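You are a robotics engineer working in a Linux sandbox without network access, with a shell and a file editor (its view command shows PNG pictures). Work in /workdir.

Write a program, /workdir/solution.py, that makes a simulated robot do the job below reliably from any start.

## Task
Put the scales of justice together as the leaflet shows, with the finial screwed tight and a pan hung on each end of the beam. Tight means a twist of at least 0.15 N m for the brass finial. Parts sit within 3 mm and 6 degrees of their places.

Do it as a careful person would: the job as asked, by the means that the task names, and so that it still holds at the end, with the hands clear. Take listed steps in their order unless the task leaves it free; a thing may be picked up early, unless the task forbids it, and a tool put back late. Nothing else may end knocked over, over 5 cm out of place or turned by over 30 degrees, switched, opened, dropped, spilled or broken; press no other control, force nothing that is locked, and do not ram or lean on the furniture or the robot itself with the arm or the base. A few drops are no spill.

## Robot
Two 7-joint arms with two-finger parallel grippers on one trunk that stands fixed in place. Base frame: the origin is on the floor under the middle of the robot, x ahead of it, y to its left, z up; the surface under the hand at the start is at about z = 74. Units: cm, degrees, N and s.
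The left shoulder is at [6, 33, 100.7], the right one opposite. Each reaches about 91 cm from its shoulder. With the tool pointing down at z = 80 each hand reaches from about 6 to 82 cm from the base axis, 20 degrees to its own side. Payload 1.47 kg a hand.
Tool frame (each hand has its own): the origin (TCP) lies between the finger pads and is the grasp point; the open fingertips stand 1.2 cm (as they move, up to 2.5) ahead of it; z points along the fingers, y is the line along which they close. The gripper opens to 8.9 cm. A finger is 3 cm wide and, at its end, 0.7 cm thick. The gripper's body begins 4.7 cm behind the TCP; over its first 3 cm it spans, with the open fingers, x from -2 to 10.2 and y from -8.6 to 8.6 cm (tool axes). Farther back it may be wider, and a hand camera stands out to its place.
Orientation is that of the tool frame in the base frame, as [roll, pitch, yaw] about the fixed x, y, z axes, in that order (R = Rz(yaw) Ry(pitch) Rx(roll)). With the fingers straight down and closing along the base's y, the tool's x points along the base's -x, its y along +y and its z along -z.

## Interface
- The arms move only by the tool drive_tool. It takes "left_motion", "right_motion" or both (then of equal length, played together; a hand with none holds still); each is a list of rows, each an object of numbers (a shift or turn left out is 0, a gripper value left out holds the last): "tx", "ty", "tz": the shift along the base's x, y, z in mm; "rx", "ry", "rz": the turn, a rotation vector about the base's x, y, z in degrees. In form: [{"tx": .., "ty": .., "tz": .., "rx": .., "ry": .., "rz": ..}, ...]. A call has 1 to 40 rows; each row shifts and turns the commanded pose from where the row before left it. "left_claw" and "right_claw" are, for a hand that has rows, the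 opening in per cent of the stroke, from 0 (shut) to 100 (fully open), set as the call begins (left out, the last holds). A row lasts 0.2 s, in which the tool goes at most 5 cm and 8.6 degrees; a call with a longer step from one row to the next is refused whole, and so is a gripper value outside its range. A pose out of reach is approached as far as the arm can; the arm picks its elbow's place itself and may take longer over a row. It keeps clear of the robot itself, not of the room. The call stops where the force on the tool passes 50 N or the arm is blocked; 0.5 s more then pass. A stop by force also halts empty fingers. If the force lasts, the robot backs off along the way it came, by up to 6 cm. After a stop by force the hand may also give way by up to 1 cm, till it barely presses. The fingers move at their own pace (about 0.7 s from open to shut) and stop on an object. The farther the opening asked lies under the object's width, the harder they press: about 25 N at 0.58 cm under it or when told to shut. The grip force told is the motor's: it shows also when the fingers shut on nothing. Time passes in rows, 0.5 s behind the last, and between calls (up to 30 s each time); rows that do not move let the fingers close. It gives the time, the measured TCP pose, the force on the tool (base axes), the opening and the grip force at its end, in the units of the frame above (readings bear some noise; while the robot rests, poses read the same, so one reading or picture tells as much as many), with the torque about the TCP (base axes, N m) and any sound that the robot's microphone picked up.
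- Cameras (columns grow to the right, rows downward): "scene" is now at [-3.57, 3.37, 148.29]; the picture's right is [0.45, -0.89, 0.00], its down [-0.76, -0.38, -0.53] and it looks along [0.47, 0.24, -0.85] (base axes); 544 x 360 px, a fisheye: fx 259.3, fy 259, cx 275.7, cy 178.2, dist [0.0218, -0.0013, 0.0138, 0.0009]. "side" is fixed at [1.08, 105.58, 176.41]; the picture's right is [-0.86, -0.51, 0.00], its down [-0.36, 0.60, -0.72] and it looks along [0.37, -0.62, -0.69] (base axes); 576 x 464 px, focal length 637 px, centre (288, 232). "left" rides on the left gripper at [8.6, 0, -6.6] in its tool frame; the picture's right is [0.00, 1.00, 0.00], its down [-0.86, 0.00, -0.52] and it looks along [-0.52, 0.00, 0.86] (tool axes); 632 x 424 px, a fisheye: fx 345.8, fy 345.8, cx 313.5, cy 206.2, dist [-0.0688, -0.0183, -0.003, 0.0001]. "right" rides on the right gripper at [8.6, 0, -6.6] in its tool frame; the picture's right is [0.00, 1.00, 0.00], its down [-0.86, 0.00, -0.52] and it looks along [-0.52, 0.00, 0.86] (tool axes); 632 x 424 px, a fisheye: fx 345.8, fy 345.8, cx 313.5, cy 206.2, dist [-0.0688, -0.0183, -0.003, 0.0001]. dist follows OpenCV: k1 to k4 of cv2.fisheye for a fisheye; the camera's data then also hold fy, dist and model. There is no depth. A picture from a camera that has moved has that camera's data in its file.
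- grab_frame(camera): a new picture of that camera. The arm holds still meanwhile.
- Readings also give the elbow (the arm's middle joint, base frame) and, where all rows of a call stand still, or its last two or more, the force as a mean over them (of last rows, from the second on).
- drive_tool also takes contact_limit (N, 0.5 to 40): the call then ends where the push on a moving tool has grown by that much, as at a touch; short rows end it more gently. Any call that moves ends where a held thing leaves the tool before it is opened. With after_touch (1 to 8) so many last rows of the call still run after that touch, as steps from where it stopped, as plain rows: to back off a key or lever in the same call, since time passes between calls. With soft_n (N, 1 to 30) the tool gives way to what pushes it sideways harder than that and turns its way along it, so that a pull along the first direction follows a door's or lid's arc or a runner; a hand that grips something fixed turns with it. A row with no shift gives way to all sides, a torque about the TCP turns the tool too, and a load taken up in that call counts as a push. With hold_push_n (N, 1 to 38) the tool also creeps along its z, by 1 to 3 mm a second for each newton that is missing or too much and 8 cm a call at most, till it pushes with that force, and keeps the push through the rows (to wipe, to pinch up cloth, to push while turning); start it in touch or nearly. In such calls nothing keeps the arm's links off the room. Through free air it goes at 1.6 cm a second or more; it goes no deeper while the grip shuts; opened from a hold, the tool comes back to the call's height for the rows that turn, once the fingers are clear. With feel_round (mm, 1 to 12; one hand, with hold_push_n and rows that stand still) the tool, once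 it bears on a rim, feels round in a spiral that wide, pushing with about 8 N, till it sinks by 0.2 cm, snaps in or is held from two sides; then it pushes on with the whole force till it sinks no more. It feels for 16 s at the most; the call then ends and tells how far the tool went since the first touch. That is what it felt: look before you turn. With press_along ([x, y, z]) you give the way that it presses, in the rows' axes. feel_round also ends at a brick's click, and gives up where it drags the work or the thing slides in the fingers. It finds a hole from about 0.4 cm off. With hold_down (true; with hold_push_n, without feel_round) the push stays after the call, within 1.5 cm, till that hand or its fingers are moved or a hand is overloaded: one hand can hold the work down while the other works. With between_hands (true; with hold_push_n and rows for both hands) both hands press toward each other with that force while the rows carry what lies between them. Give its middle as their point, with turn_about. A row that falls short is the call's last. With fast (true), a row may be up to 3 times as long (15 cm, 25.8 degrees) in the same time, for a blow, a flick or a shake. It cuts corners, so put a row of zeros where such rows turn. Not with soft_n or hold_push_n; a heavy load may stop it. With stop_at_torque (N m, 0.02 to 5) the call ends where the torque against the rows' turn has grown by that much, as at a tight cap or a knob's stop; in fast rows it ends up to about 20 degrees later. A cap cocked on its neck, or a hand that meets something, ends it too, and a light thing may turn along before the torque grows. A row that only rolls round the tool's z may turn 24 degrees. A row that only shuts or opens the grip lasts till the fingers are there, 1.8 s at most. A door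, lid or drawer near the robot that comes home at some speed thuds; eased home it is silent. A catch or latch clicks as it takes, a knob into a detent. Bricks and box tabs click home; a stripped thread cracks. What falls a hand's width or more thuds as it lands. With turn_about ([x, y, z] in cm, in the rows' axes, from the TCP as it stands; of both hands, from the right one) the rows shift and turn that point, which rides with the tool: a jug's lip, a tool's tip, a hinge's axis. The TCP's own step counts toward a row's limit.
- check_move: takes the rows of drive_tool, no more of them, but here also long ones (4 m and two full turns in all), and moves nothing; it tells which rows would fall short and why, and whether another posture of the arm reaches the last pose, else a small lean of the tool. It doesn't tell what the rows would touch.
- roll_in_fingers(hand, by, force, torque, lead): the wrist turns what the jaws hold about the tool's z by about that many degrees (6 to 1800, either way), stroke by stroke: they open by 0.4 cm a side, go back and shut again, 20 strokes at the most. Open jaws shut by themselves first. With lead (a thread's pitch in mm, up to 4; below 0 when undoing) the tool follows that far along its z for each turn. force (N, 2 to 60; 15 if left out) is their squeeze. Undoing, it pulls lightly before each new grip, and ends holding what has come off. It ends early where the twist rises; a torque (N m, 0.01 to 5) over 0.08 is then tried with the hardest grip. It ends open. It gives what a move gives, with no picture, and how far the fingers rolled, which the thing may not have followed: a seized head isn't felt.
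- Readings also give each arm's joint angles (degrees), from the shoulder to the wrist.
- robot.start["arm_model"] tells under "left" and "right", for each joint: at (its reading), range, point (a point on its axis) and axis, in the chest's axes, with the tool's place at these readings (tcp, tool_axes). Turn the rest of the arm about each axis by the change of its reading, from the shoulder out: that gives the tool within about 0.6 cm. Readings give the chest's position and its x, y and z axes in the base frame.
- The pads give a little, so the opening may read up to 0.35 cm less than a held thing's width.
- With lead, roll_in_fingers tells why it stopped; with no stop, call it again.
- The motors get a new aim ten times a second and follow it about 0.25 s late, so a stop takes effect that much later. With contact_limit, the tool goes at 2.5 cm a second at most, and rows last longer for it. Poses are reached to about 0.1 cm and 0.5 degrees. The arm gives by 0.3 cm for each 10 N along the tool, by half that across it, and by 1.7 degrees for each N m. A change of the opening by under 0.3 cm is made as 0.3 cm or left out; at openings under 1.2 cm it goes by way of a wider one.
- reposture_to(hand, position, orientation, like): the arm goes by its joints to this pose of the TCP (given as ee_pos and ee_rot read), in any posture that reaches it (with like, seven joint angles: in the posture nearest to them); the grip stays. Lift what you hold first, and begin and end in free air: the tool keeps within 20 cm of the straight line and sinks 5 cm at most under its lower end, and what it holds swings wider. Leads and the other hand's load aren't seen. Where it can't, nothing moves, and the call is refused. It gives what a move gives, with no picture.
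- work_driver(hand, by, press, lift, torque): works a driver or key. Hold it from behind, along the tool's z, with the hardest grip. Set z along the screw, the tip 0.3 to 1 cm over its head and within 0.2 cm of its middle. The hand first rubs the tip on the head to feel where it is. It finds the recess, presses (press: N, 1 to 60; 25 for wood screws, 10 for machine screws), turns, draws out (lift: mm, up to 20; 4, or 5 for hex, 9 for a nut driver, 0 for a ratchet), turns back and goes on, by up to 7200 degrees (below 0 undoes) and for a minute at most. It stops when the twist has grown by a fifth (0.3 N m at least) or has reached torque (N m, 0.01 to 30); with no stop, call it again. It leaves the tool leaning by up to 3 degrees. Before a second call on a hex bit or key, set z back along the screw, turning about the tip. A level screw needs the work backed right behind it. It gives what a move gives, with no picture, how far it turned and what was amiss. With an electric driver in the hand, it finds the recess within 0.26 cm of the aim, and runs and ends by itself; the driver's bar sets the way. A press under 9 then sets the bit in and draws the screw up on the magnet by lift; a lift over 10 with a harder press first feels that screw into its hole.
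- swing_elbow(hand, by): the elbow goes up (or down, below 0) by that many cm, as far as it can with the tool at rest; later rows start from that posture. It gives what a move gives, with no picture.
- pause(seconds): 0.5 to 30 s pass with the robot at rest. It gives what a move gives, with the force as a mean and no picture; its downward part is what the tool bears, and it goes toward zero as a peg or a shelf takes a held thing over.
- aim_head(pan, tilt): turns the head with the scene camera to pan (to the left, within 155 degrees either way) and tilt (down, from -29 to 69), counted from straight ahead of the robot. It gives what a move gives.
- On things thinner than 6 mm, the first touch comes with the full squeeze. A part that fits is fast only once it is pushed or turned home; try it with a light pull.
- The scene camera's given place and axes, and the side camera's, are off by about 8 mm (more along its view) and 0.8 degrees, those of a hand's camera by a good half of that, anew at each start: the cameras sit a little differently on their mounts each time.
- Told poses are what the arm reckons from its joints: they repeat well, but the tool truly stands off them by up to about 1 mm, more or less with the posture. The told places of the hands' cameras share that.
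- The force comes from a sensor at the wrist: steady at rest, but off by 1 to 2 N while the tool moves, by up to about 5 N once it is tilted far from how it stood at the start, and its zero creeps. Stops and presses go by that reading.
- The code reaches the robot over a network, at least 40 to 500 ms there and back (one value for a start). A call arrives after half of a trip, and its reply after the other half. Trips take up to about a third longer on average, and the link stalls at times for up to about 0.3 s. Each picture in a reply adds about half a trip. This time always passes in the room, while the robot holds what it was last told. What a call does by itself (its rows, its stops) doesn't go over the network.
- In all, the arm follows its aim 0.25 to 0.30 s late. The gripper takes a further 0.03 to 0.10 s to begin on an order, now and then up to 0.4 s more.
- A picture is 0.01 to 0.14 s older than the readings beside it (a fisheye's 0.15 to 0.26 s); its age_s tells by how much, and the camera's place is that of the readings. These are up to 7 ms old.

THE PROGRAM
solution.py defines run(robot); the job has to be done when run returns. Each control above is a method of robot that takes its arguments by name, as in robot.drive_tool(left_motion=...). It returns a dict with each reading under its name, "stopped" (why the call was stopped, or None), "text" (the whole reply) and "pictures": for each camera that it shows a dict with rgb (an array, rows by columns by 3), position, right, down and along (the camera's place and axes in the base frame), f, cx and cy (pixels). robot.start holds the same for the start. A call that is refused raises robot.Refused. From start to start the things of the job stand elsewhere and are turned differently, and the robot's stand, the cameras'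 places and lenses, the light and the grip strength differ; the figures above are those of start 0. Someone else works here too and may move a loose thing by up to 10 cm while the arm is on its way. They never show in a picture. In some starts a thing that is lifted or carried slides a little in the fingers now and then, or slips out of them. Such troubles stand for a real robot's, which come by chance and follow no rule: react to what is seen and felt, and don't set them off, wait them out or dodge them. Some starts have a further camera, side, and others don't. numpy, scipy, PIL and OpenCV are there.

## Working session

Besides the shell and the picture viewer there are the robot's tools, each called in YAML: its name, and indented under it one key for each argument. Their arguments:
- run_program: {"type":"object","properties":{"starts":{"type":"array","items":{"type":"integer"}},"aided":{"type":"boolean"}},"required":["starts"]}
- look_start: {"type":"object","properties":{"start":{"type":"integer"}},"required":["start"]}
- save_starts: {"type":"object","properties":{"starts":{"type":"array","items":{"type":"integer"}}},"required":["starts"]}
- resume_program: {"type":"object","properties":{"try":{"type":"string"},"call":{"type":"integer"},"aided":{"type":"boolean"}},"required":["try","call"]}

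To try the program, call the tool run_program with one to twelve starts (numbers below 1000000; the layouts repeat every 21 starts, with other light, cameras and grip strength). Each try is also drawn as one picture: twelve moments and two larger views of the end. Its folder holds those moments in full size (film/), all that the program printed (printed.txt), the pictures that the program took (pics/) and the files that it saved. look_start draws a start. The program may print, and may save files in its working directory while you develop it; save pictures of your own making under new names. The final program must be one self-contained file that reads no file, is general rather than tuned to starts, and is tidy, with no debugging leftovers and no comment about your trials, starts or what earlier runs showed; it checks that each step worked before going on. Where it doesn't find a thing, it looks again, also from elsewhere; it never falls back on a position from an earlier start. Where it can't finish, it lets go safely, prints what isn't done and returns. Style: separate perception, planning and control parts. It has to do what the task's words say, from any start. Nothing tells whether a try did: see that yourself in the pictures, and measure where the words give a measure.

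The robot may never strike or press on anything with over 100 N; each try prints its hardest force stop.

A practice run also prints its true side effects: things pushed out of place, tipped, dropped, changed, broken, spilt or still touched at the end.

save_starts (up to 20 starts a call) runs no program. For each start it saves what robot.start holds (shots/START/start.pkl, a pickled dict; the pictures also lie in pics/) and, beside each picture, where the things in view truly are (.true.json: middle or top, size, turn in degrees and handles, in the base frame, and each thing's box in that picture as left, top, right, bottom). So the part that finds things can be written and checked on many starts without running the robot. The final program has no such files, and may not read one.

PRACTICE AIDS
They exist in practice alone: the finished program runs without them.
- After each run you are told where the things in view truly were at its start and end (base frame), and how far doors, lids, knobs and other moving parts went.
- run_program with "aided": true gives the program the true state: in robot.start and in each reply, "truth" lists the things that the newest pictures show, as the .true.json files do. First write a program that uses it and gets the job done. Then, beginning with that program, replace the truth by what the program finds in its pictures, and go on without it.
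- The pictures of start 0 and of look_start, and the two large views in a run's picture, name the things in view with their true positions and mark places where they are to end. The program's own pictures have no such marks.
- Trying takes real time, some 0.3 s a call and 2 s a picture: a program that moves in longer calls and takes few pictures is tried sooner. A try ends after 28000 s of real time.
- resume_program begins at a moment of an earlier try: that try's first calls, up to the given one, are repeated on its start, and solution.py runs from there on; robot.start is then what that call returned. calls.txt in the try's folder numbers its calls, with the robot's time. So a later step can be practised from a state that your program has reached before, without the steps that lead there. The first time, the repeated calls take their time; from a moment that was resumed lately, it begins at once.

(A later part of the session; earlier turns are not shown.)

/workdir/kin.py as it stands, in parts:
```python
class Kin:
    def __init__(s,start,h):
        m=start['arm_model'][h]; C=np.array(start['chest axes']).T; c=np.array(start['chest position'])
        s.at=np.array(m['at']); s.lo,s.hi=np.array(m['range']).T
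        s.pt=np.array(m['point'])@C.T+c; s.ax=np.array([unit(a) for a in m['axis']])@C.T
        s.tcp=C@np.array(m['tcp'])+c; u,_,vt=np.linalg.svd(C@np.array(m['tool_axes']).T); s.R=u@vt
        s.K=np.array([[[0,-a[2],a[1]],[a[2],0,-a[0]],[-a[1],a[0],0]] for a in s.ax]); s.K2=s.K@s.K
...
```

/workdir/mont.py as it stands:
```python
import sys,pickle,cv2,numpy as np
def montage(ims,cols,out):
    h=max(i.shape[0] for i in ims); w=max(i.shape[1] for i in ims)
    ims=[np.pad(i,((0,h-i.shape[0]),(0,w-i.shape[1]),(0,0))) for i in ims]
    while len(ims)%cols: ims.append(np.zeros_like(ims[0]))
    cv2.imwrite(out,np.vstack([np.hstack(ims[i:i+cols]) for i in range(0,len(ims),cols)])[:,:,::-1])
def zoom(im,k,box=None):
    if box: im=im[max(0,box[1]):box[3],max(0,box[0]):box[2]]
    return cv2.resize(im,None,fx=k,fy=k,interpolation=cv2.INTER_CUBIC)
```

View /workdir/v/a.png

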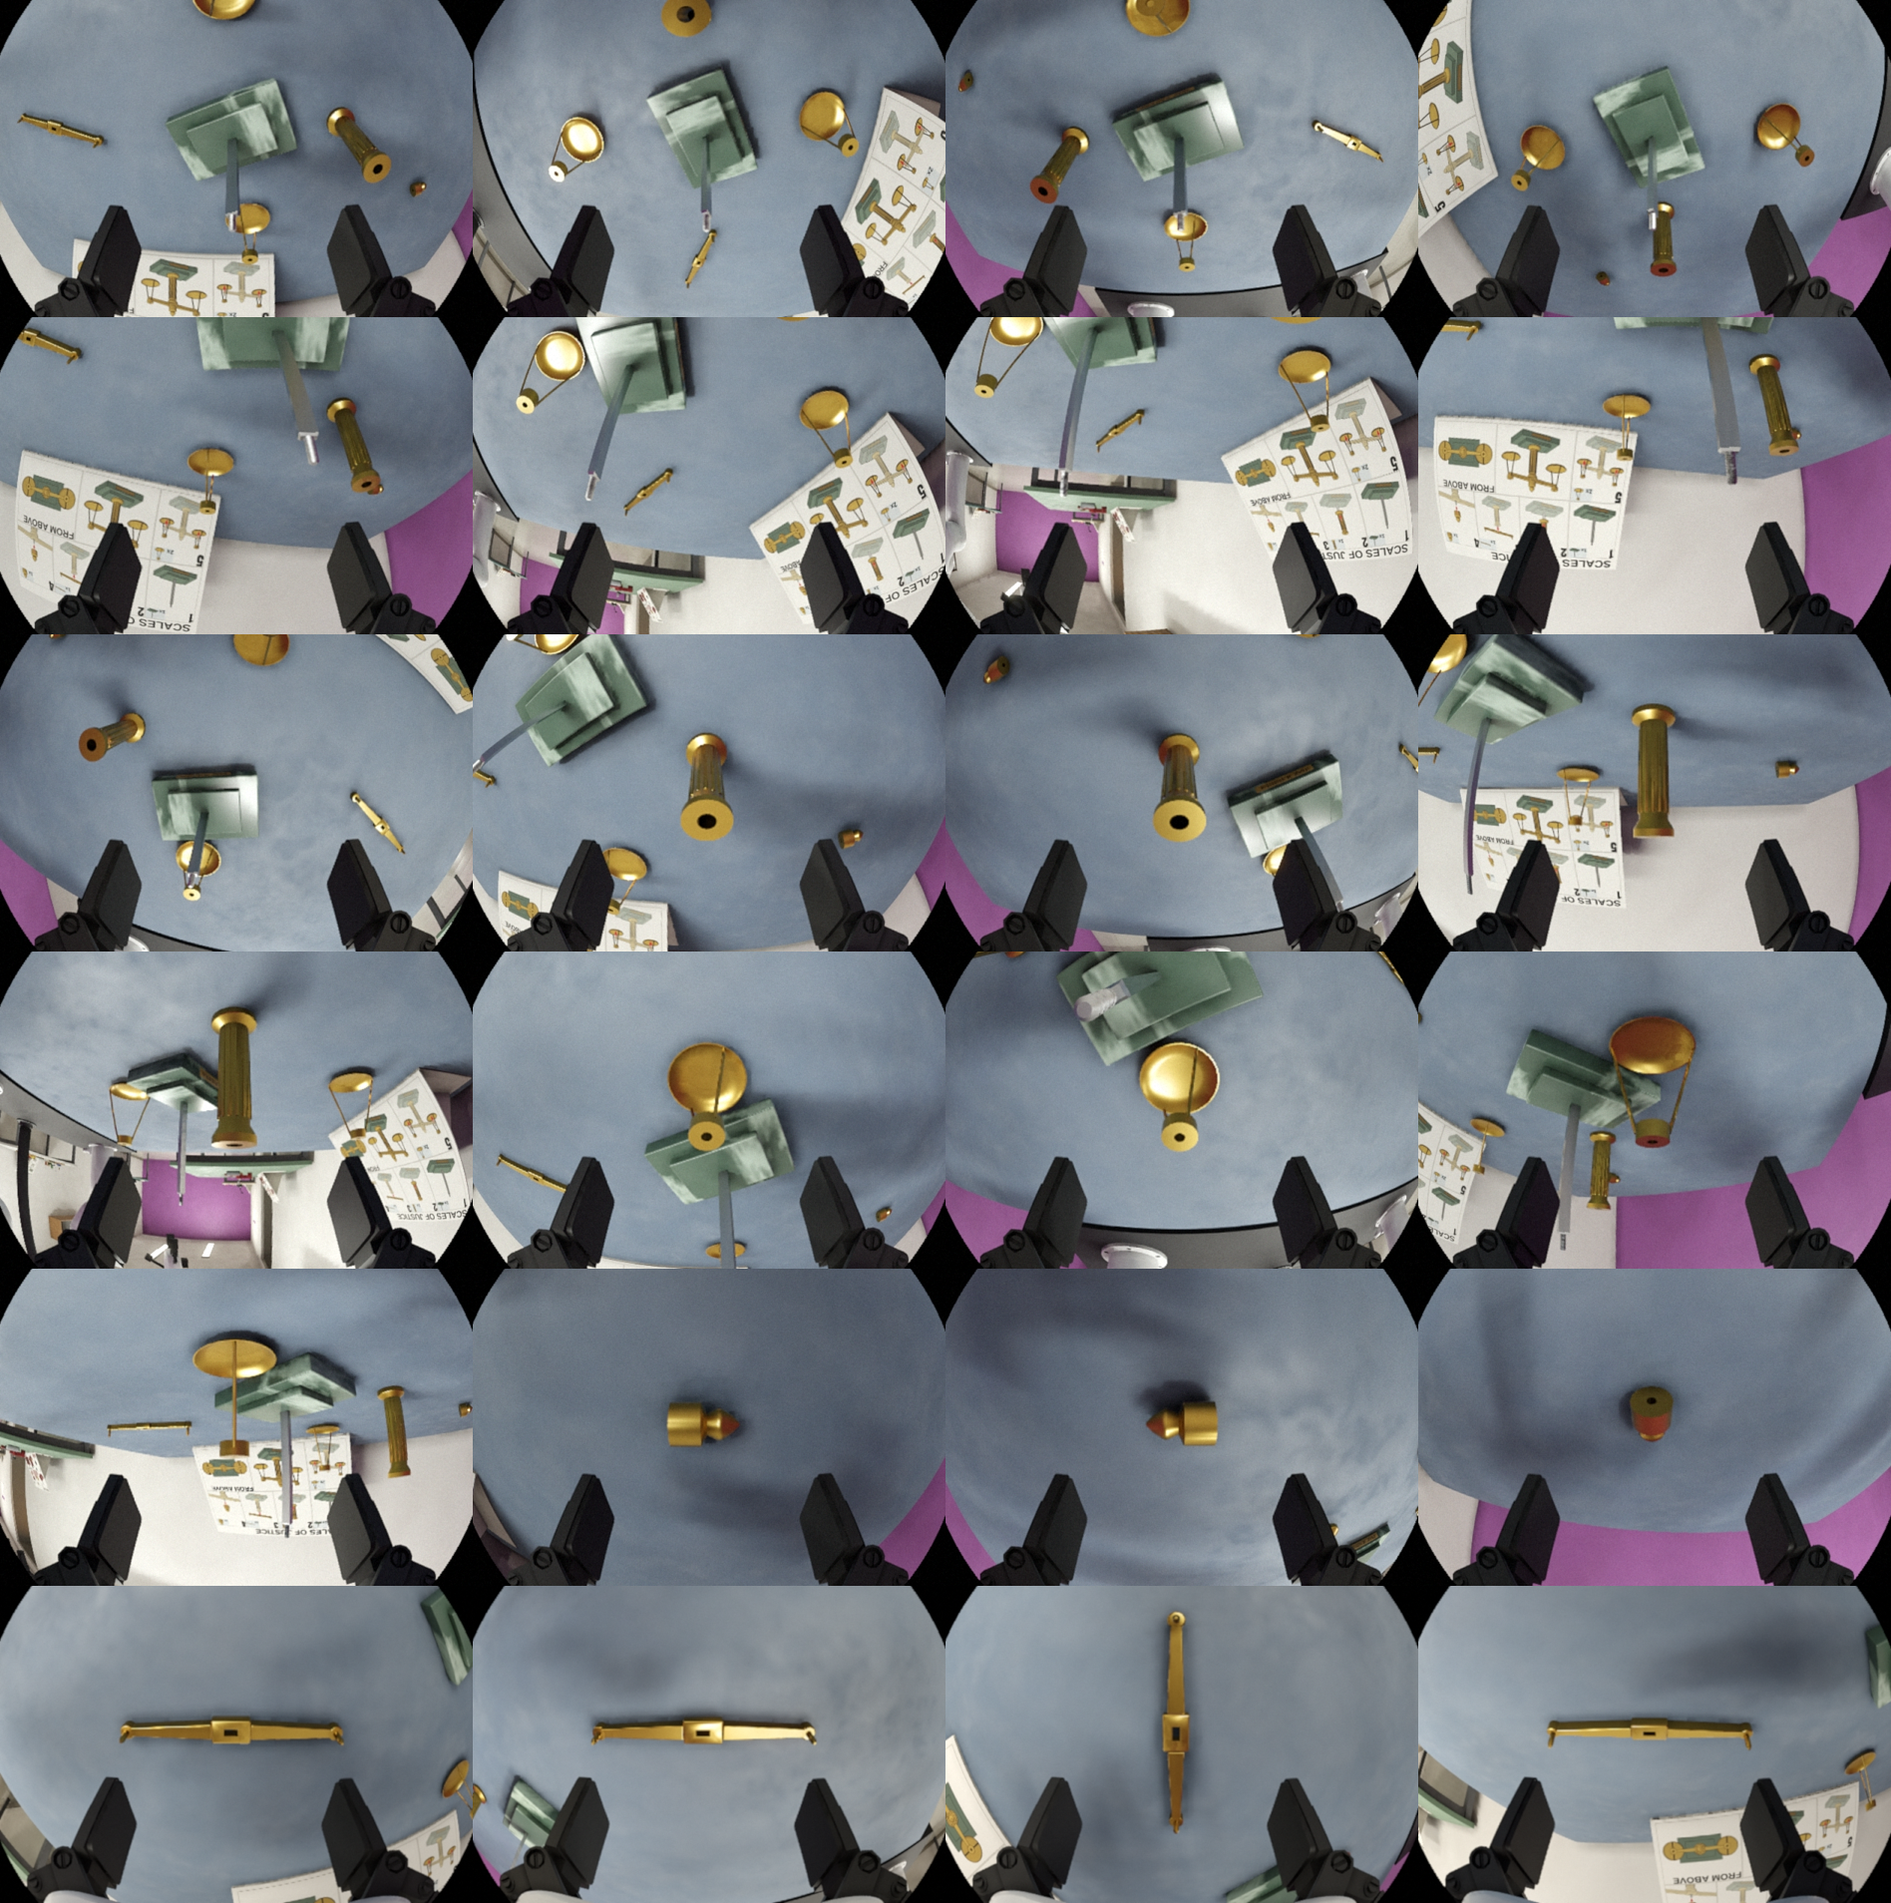

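View /workdir/v/b.png

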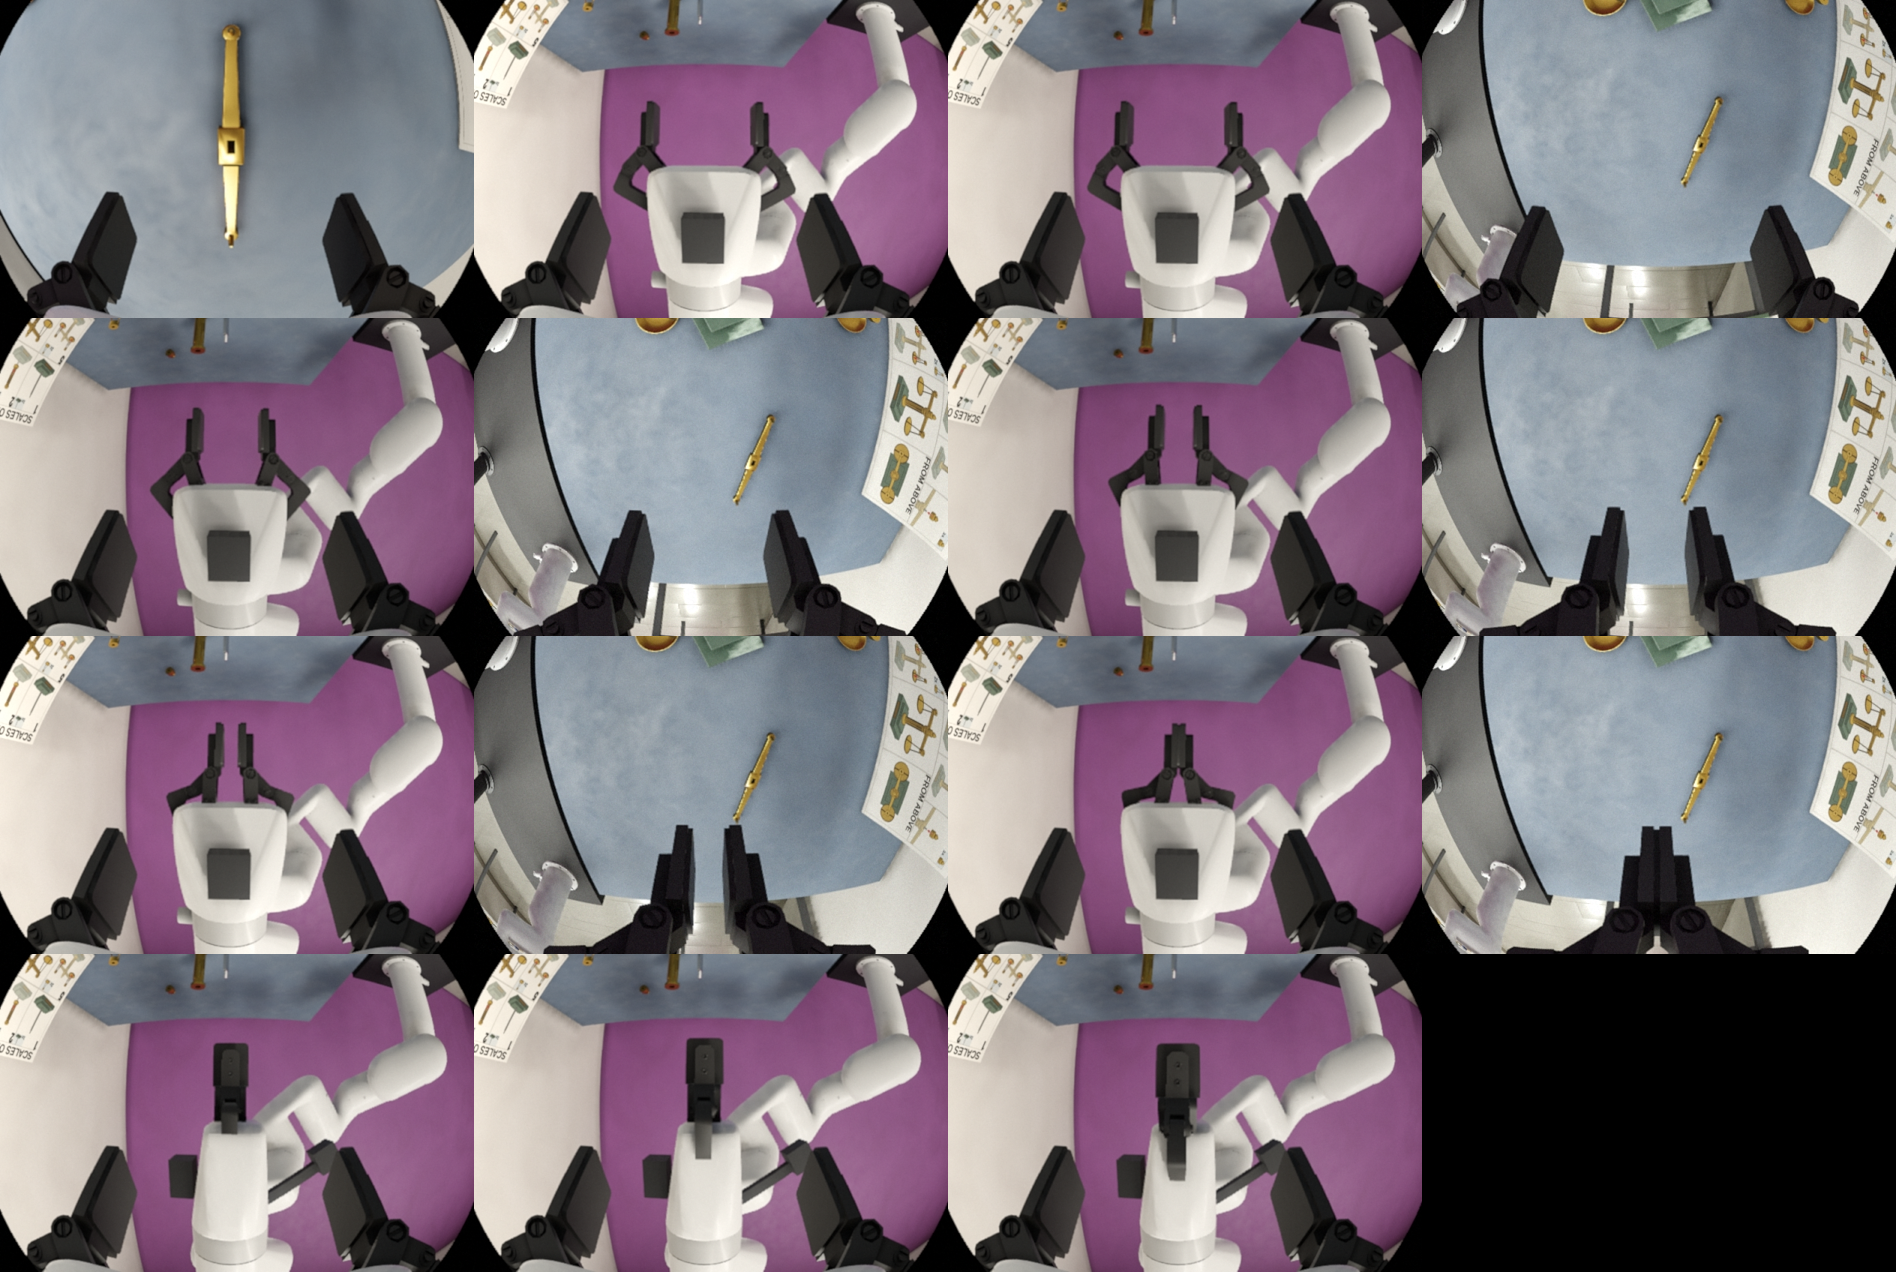

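```bash
cd /workdir && cat > rect.py <<'EOF'
exec(open('base.py').read())
from mont import *
def proj(p,X):
    d=X-p['position']; c=d@np.column_stack([p['right'],p['down'],p['along']])
    r=np.hypot(c[...,0],c[...,1])+1e-12; th=np.arctan2(r,c[...,2]); k=p['dist']; t2=th*th
    td=th*(1+t2*(k[0]+t2*(k[1]+t2*(k[2]+t2*k[3]))))
    return np.stack([p['cx']+p['f']*td*c[...,0]/r,p['cy']+p['fy']*td*c[...,1]/r],-1)
def rect(p,o,u,v,ur,vr,s=80,grid=1.0):
    U,V=np.meshgrid(np.arange(ur[0],ur[1],1/s),np.arange(vr[1],vr[0],-1/s))
    X=np.array(o)+U[...,None]*np.array(u)+V[...,None]*np.array(v)
    m=proj(p,X).astype(np.float32); im=cv2.remap(p['rgb'],m[...,0],m[...,1],cv2.INTER_CUBIC); ov=im.copy()
    for a in np.arange(np.ceil(ur[0]),ur[1],grid): x=int((a-ur[0])*s); cv2.line(ov,(x,0),(x,im.shape[0]),(255,255,255),1); cv2.putText(im,f'{a:g}',(x+2,12),0,0.45,(255,0,0),1)
    for a in np.arange(np.ceil(vr[0]),vr[1],grid): y=int((vr[1]-a)*s); cv2.line(ov,(0,y),(im.shape[1],y),(255,255,255),1); cv2.putText(im,f'{a:g}',(2,y-2),0,0.45,(255,0,0),1)
    return cv2.addWeighted(im,.7,ov,.3,0)
def hd(a): return np.array([np.cos(np.radians(a)),np.sin(np.radians(a)),0])
EOF
python3 -c "
exec(open('rect.py').read())
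L=pickle.load(open('runs/004_start1/log.pkl','rb')); Z=[0,0,1]
a=rect(L[11],[57.7,39,74],hd(90),Z,(-3,3),(-1.5,12.5))
b=rect(L[15],[42.3,24.2,74],hd(154),Z,(-4,4),(-2,12))
c=rect(L[16],[42.3,24.2,74],hd(64),Z,(-4,4),(-2,12))
d=np.vstack([rect(L[17],[69,59.1,75.25],hd(104),hd(194),(-3,3),(-2,2)),rect(L[7],[51.2,25.8,74],hd(115),Z,(-3,3),(8,18))[:800]])
cv2.imwrite('v/a.png',np.hstack([x[:1120] for x in (a,b,c,d)])[:,:,::-1])
a=rect(L[20],[57.7,-1.6,75.1],hd(73),hd(163),(-10,10),(-2,2))
b=rect(L[23],[57.7,-1.6,74],hd(73),Z,(-10,10),(-2,4))
c=rect(L[0],[59,25.1,76],hd(112),hd(202),(-10,10),(-6,6))
cv2.imwrite('v/b.png',np.vstack([a,b,c])[:,:,::-1])
"
```

```text
(no output)
```

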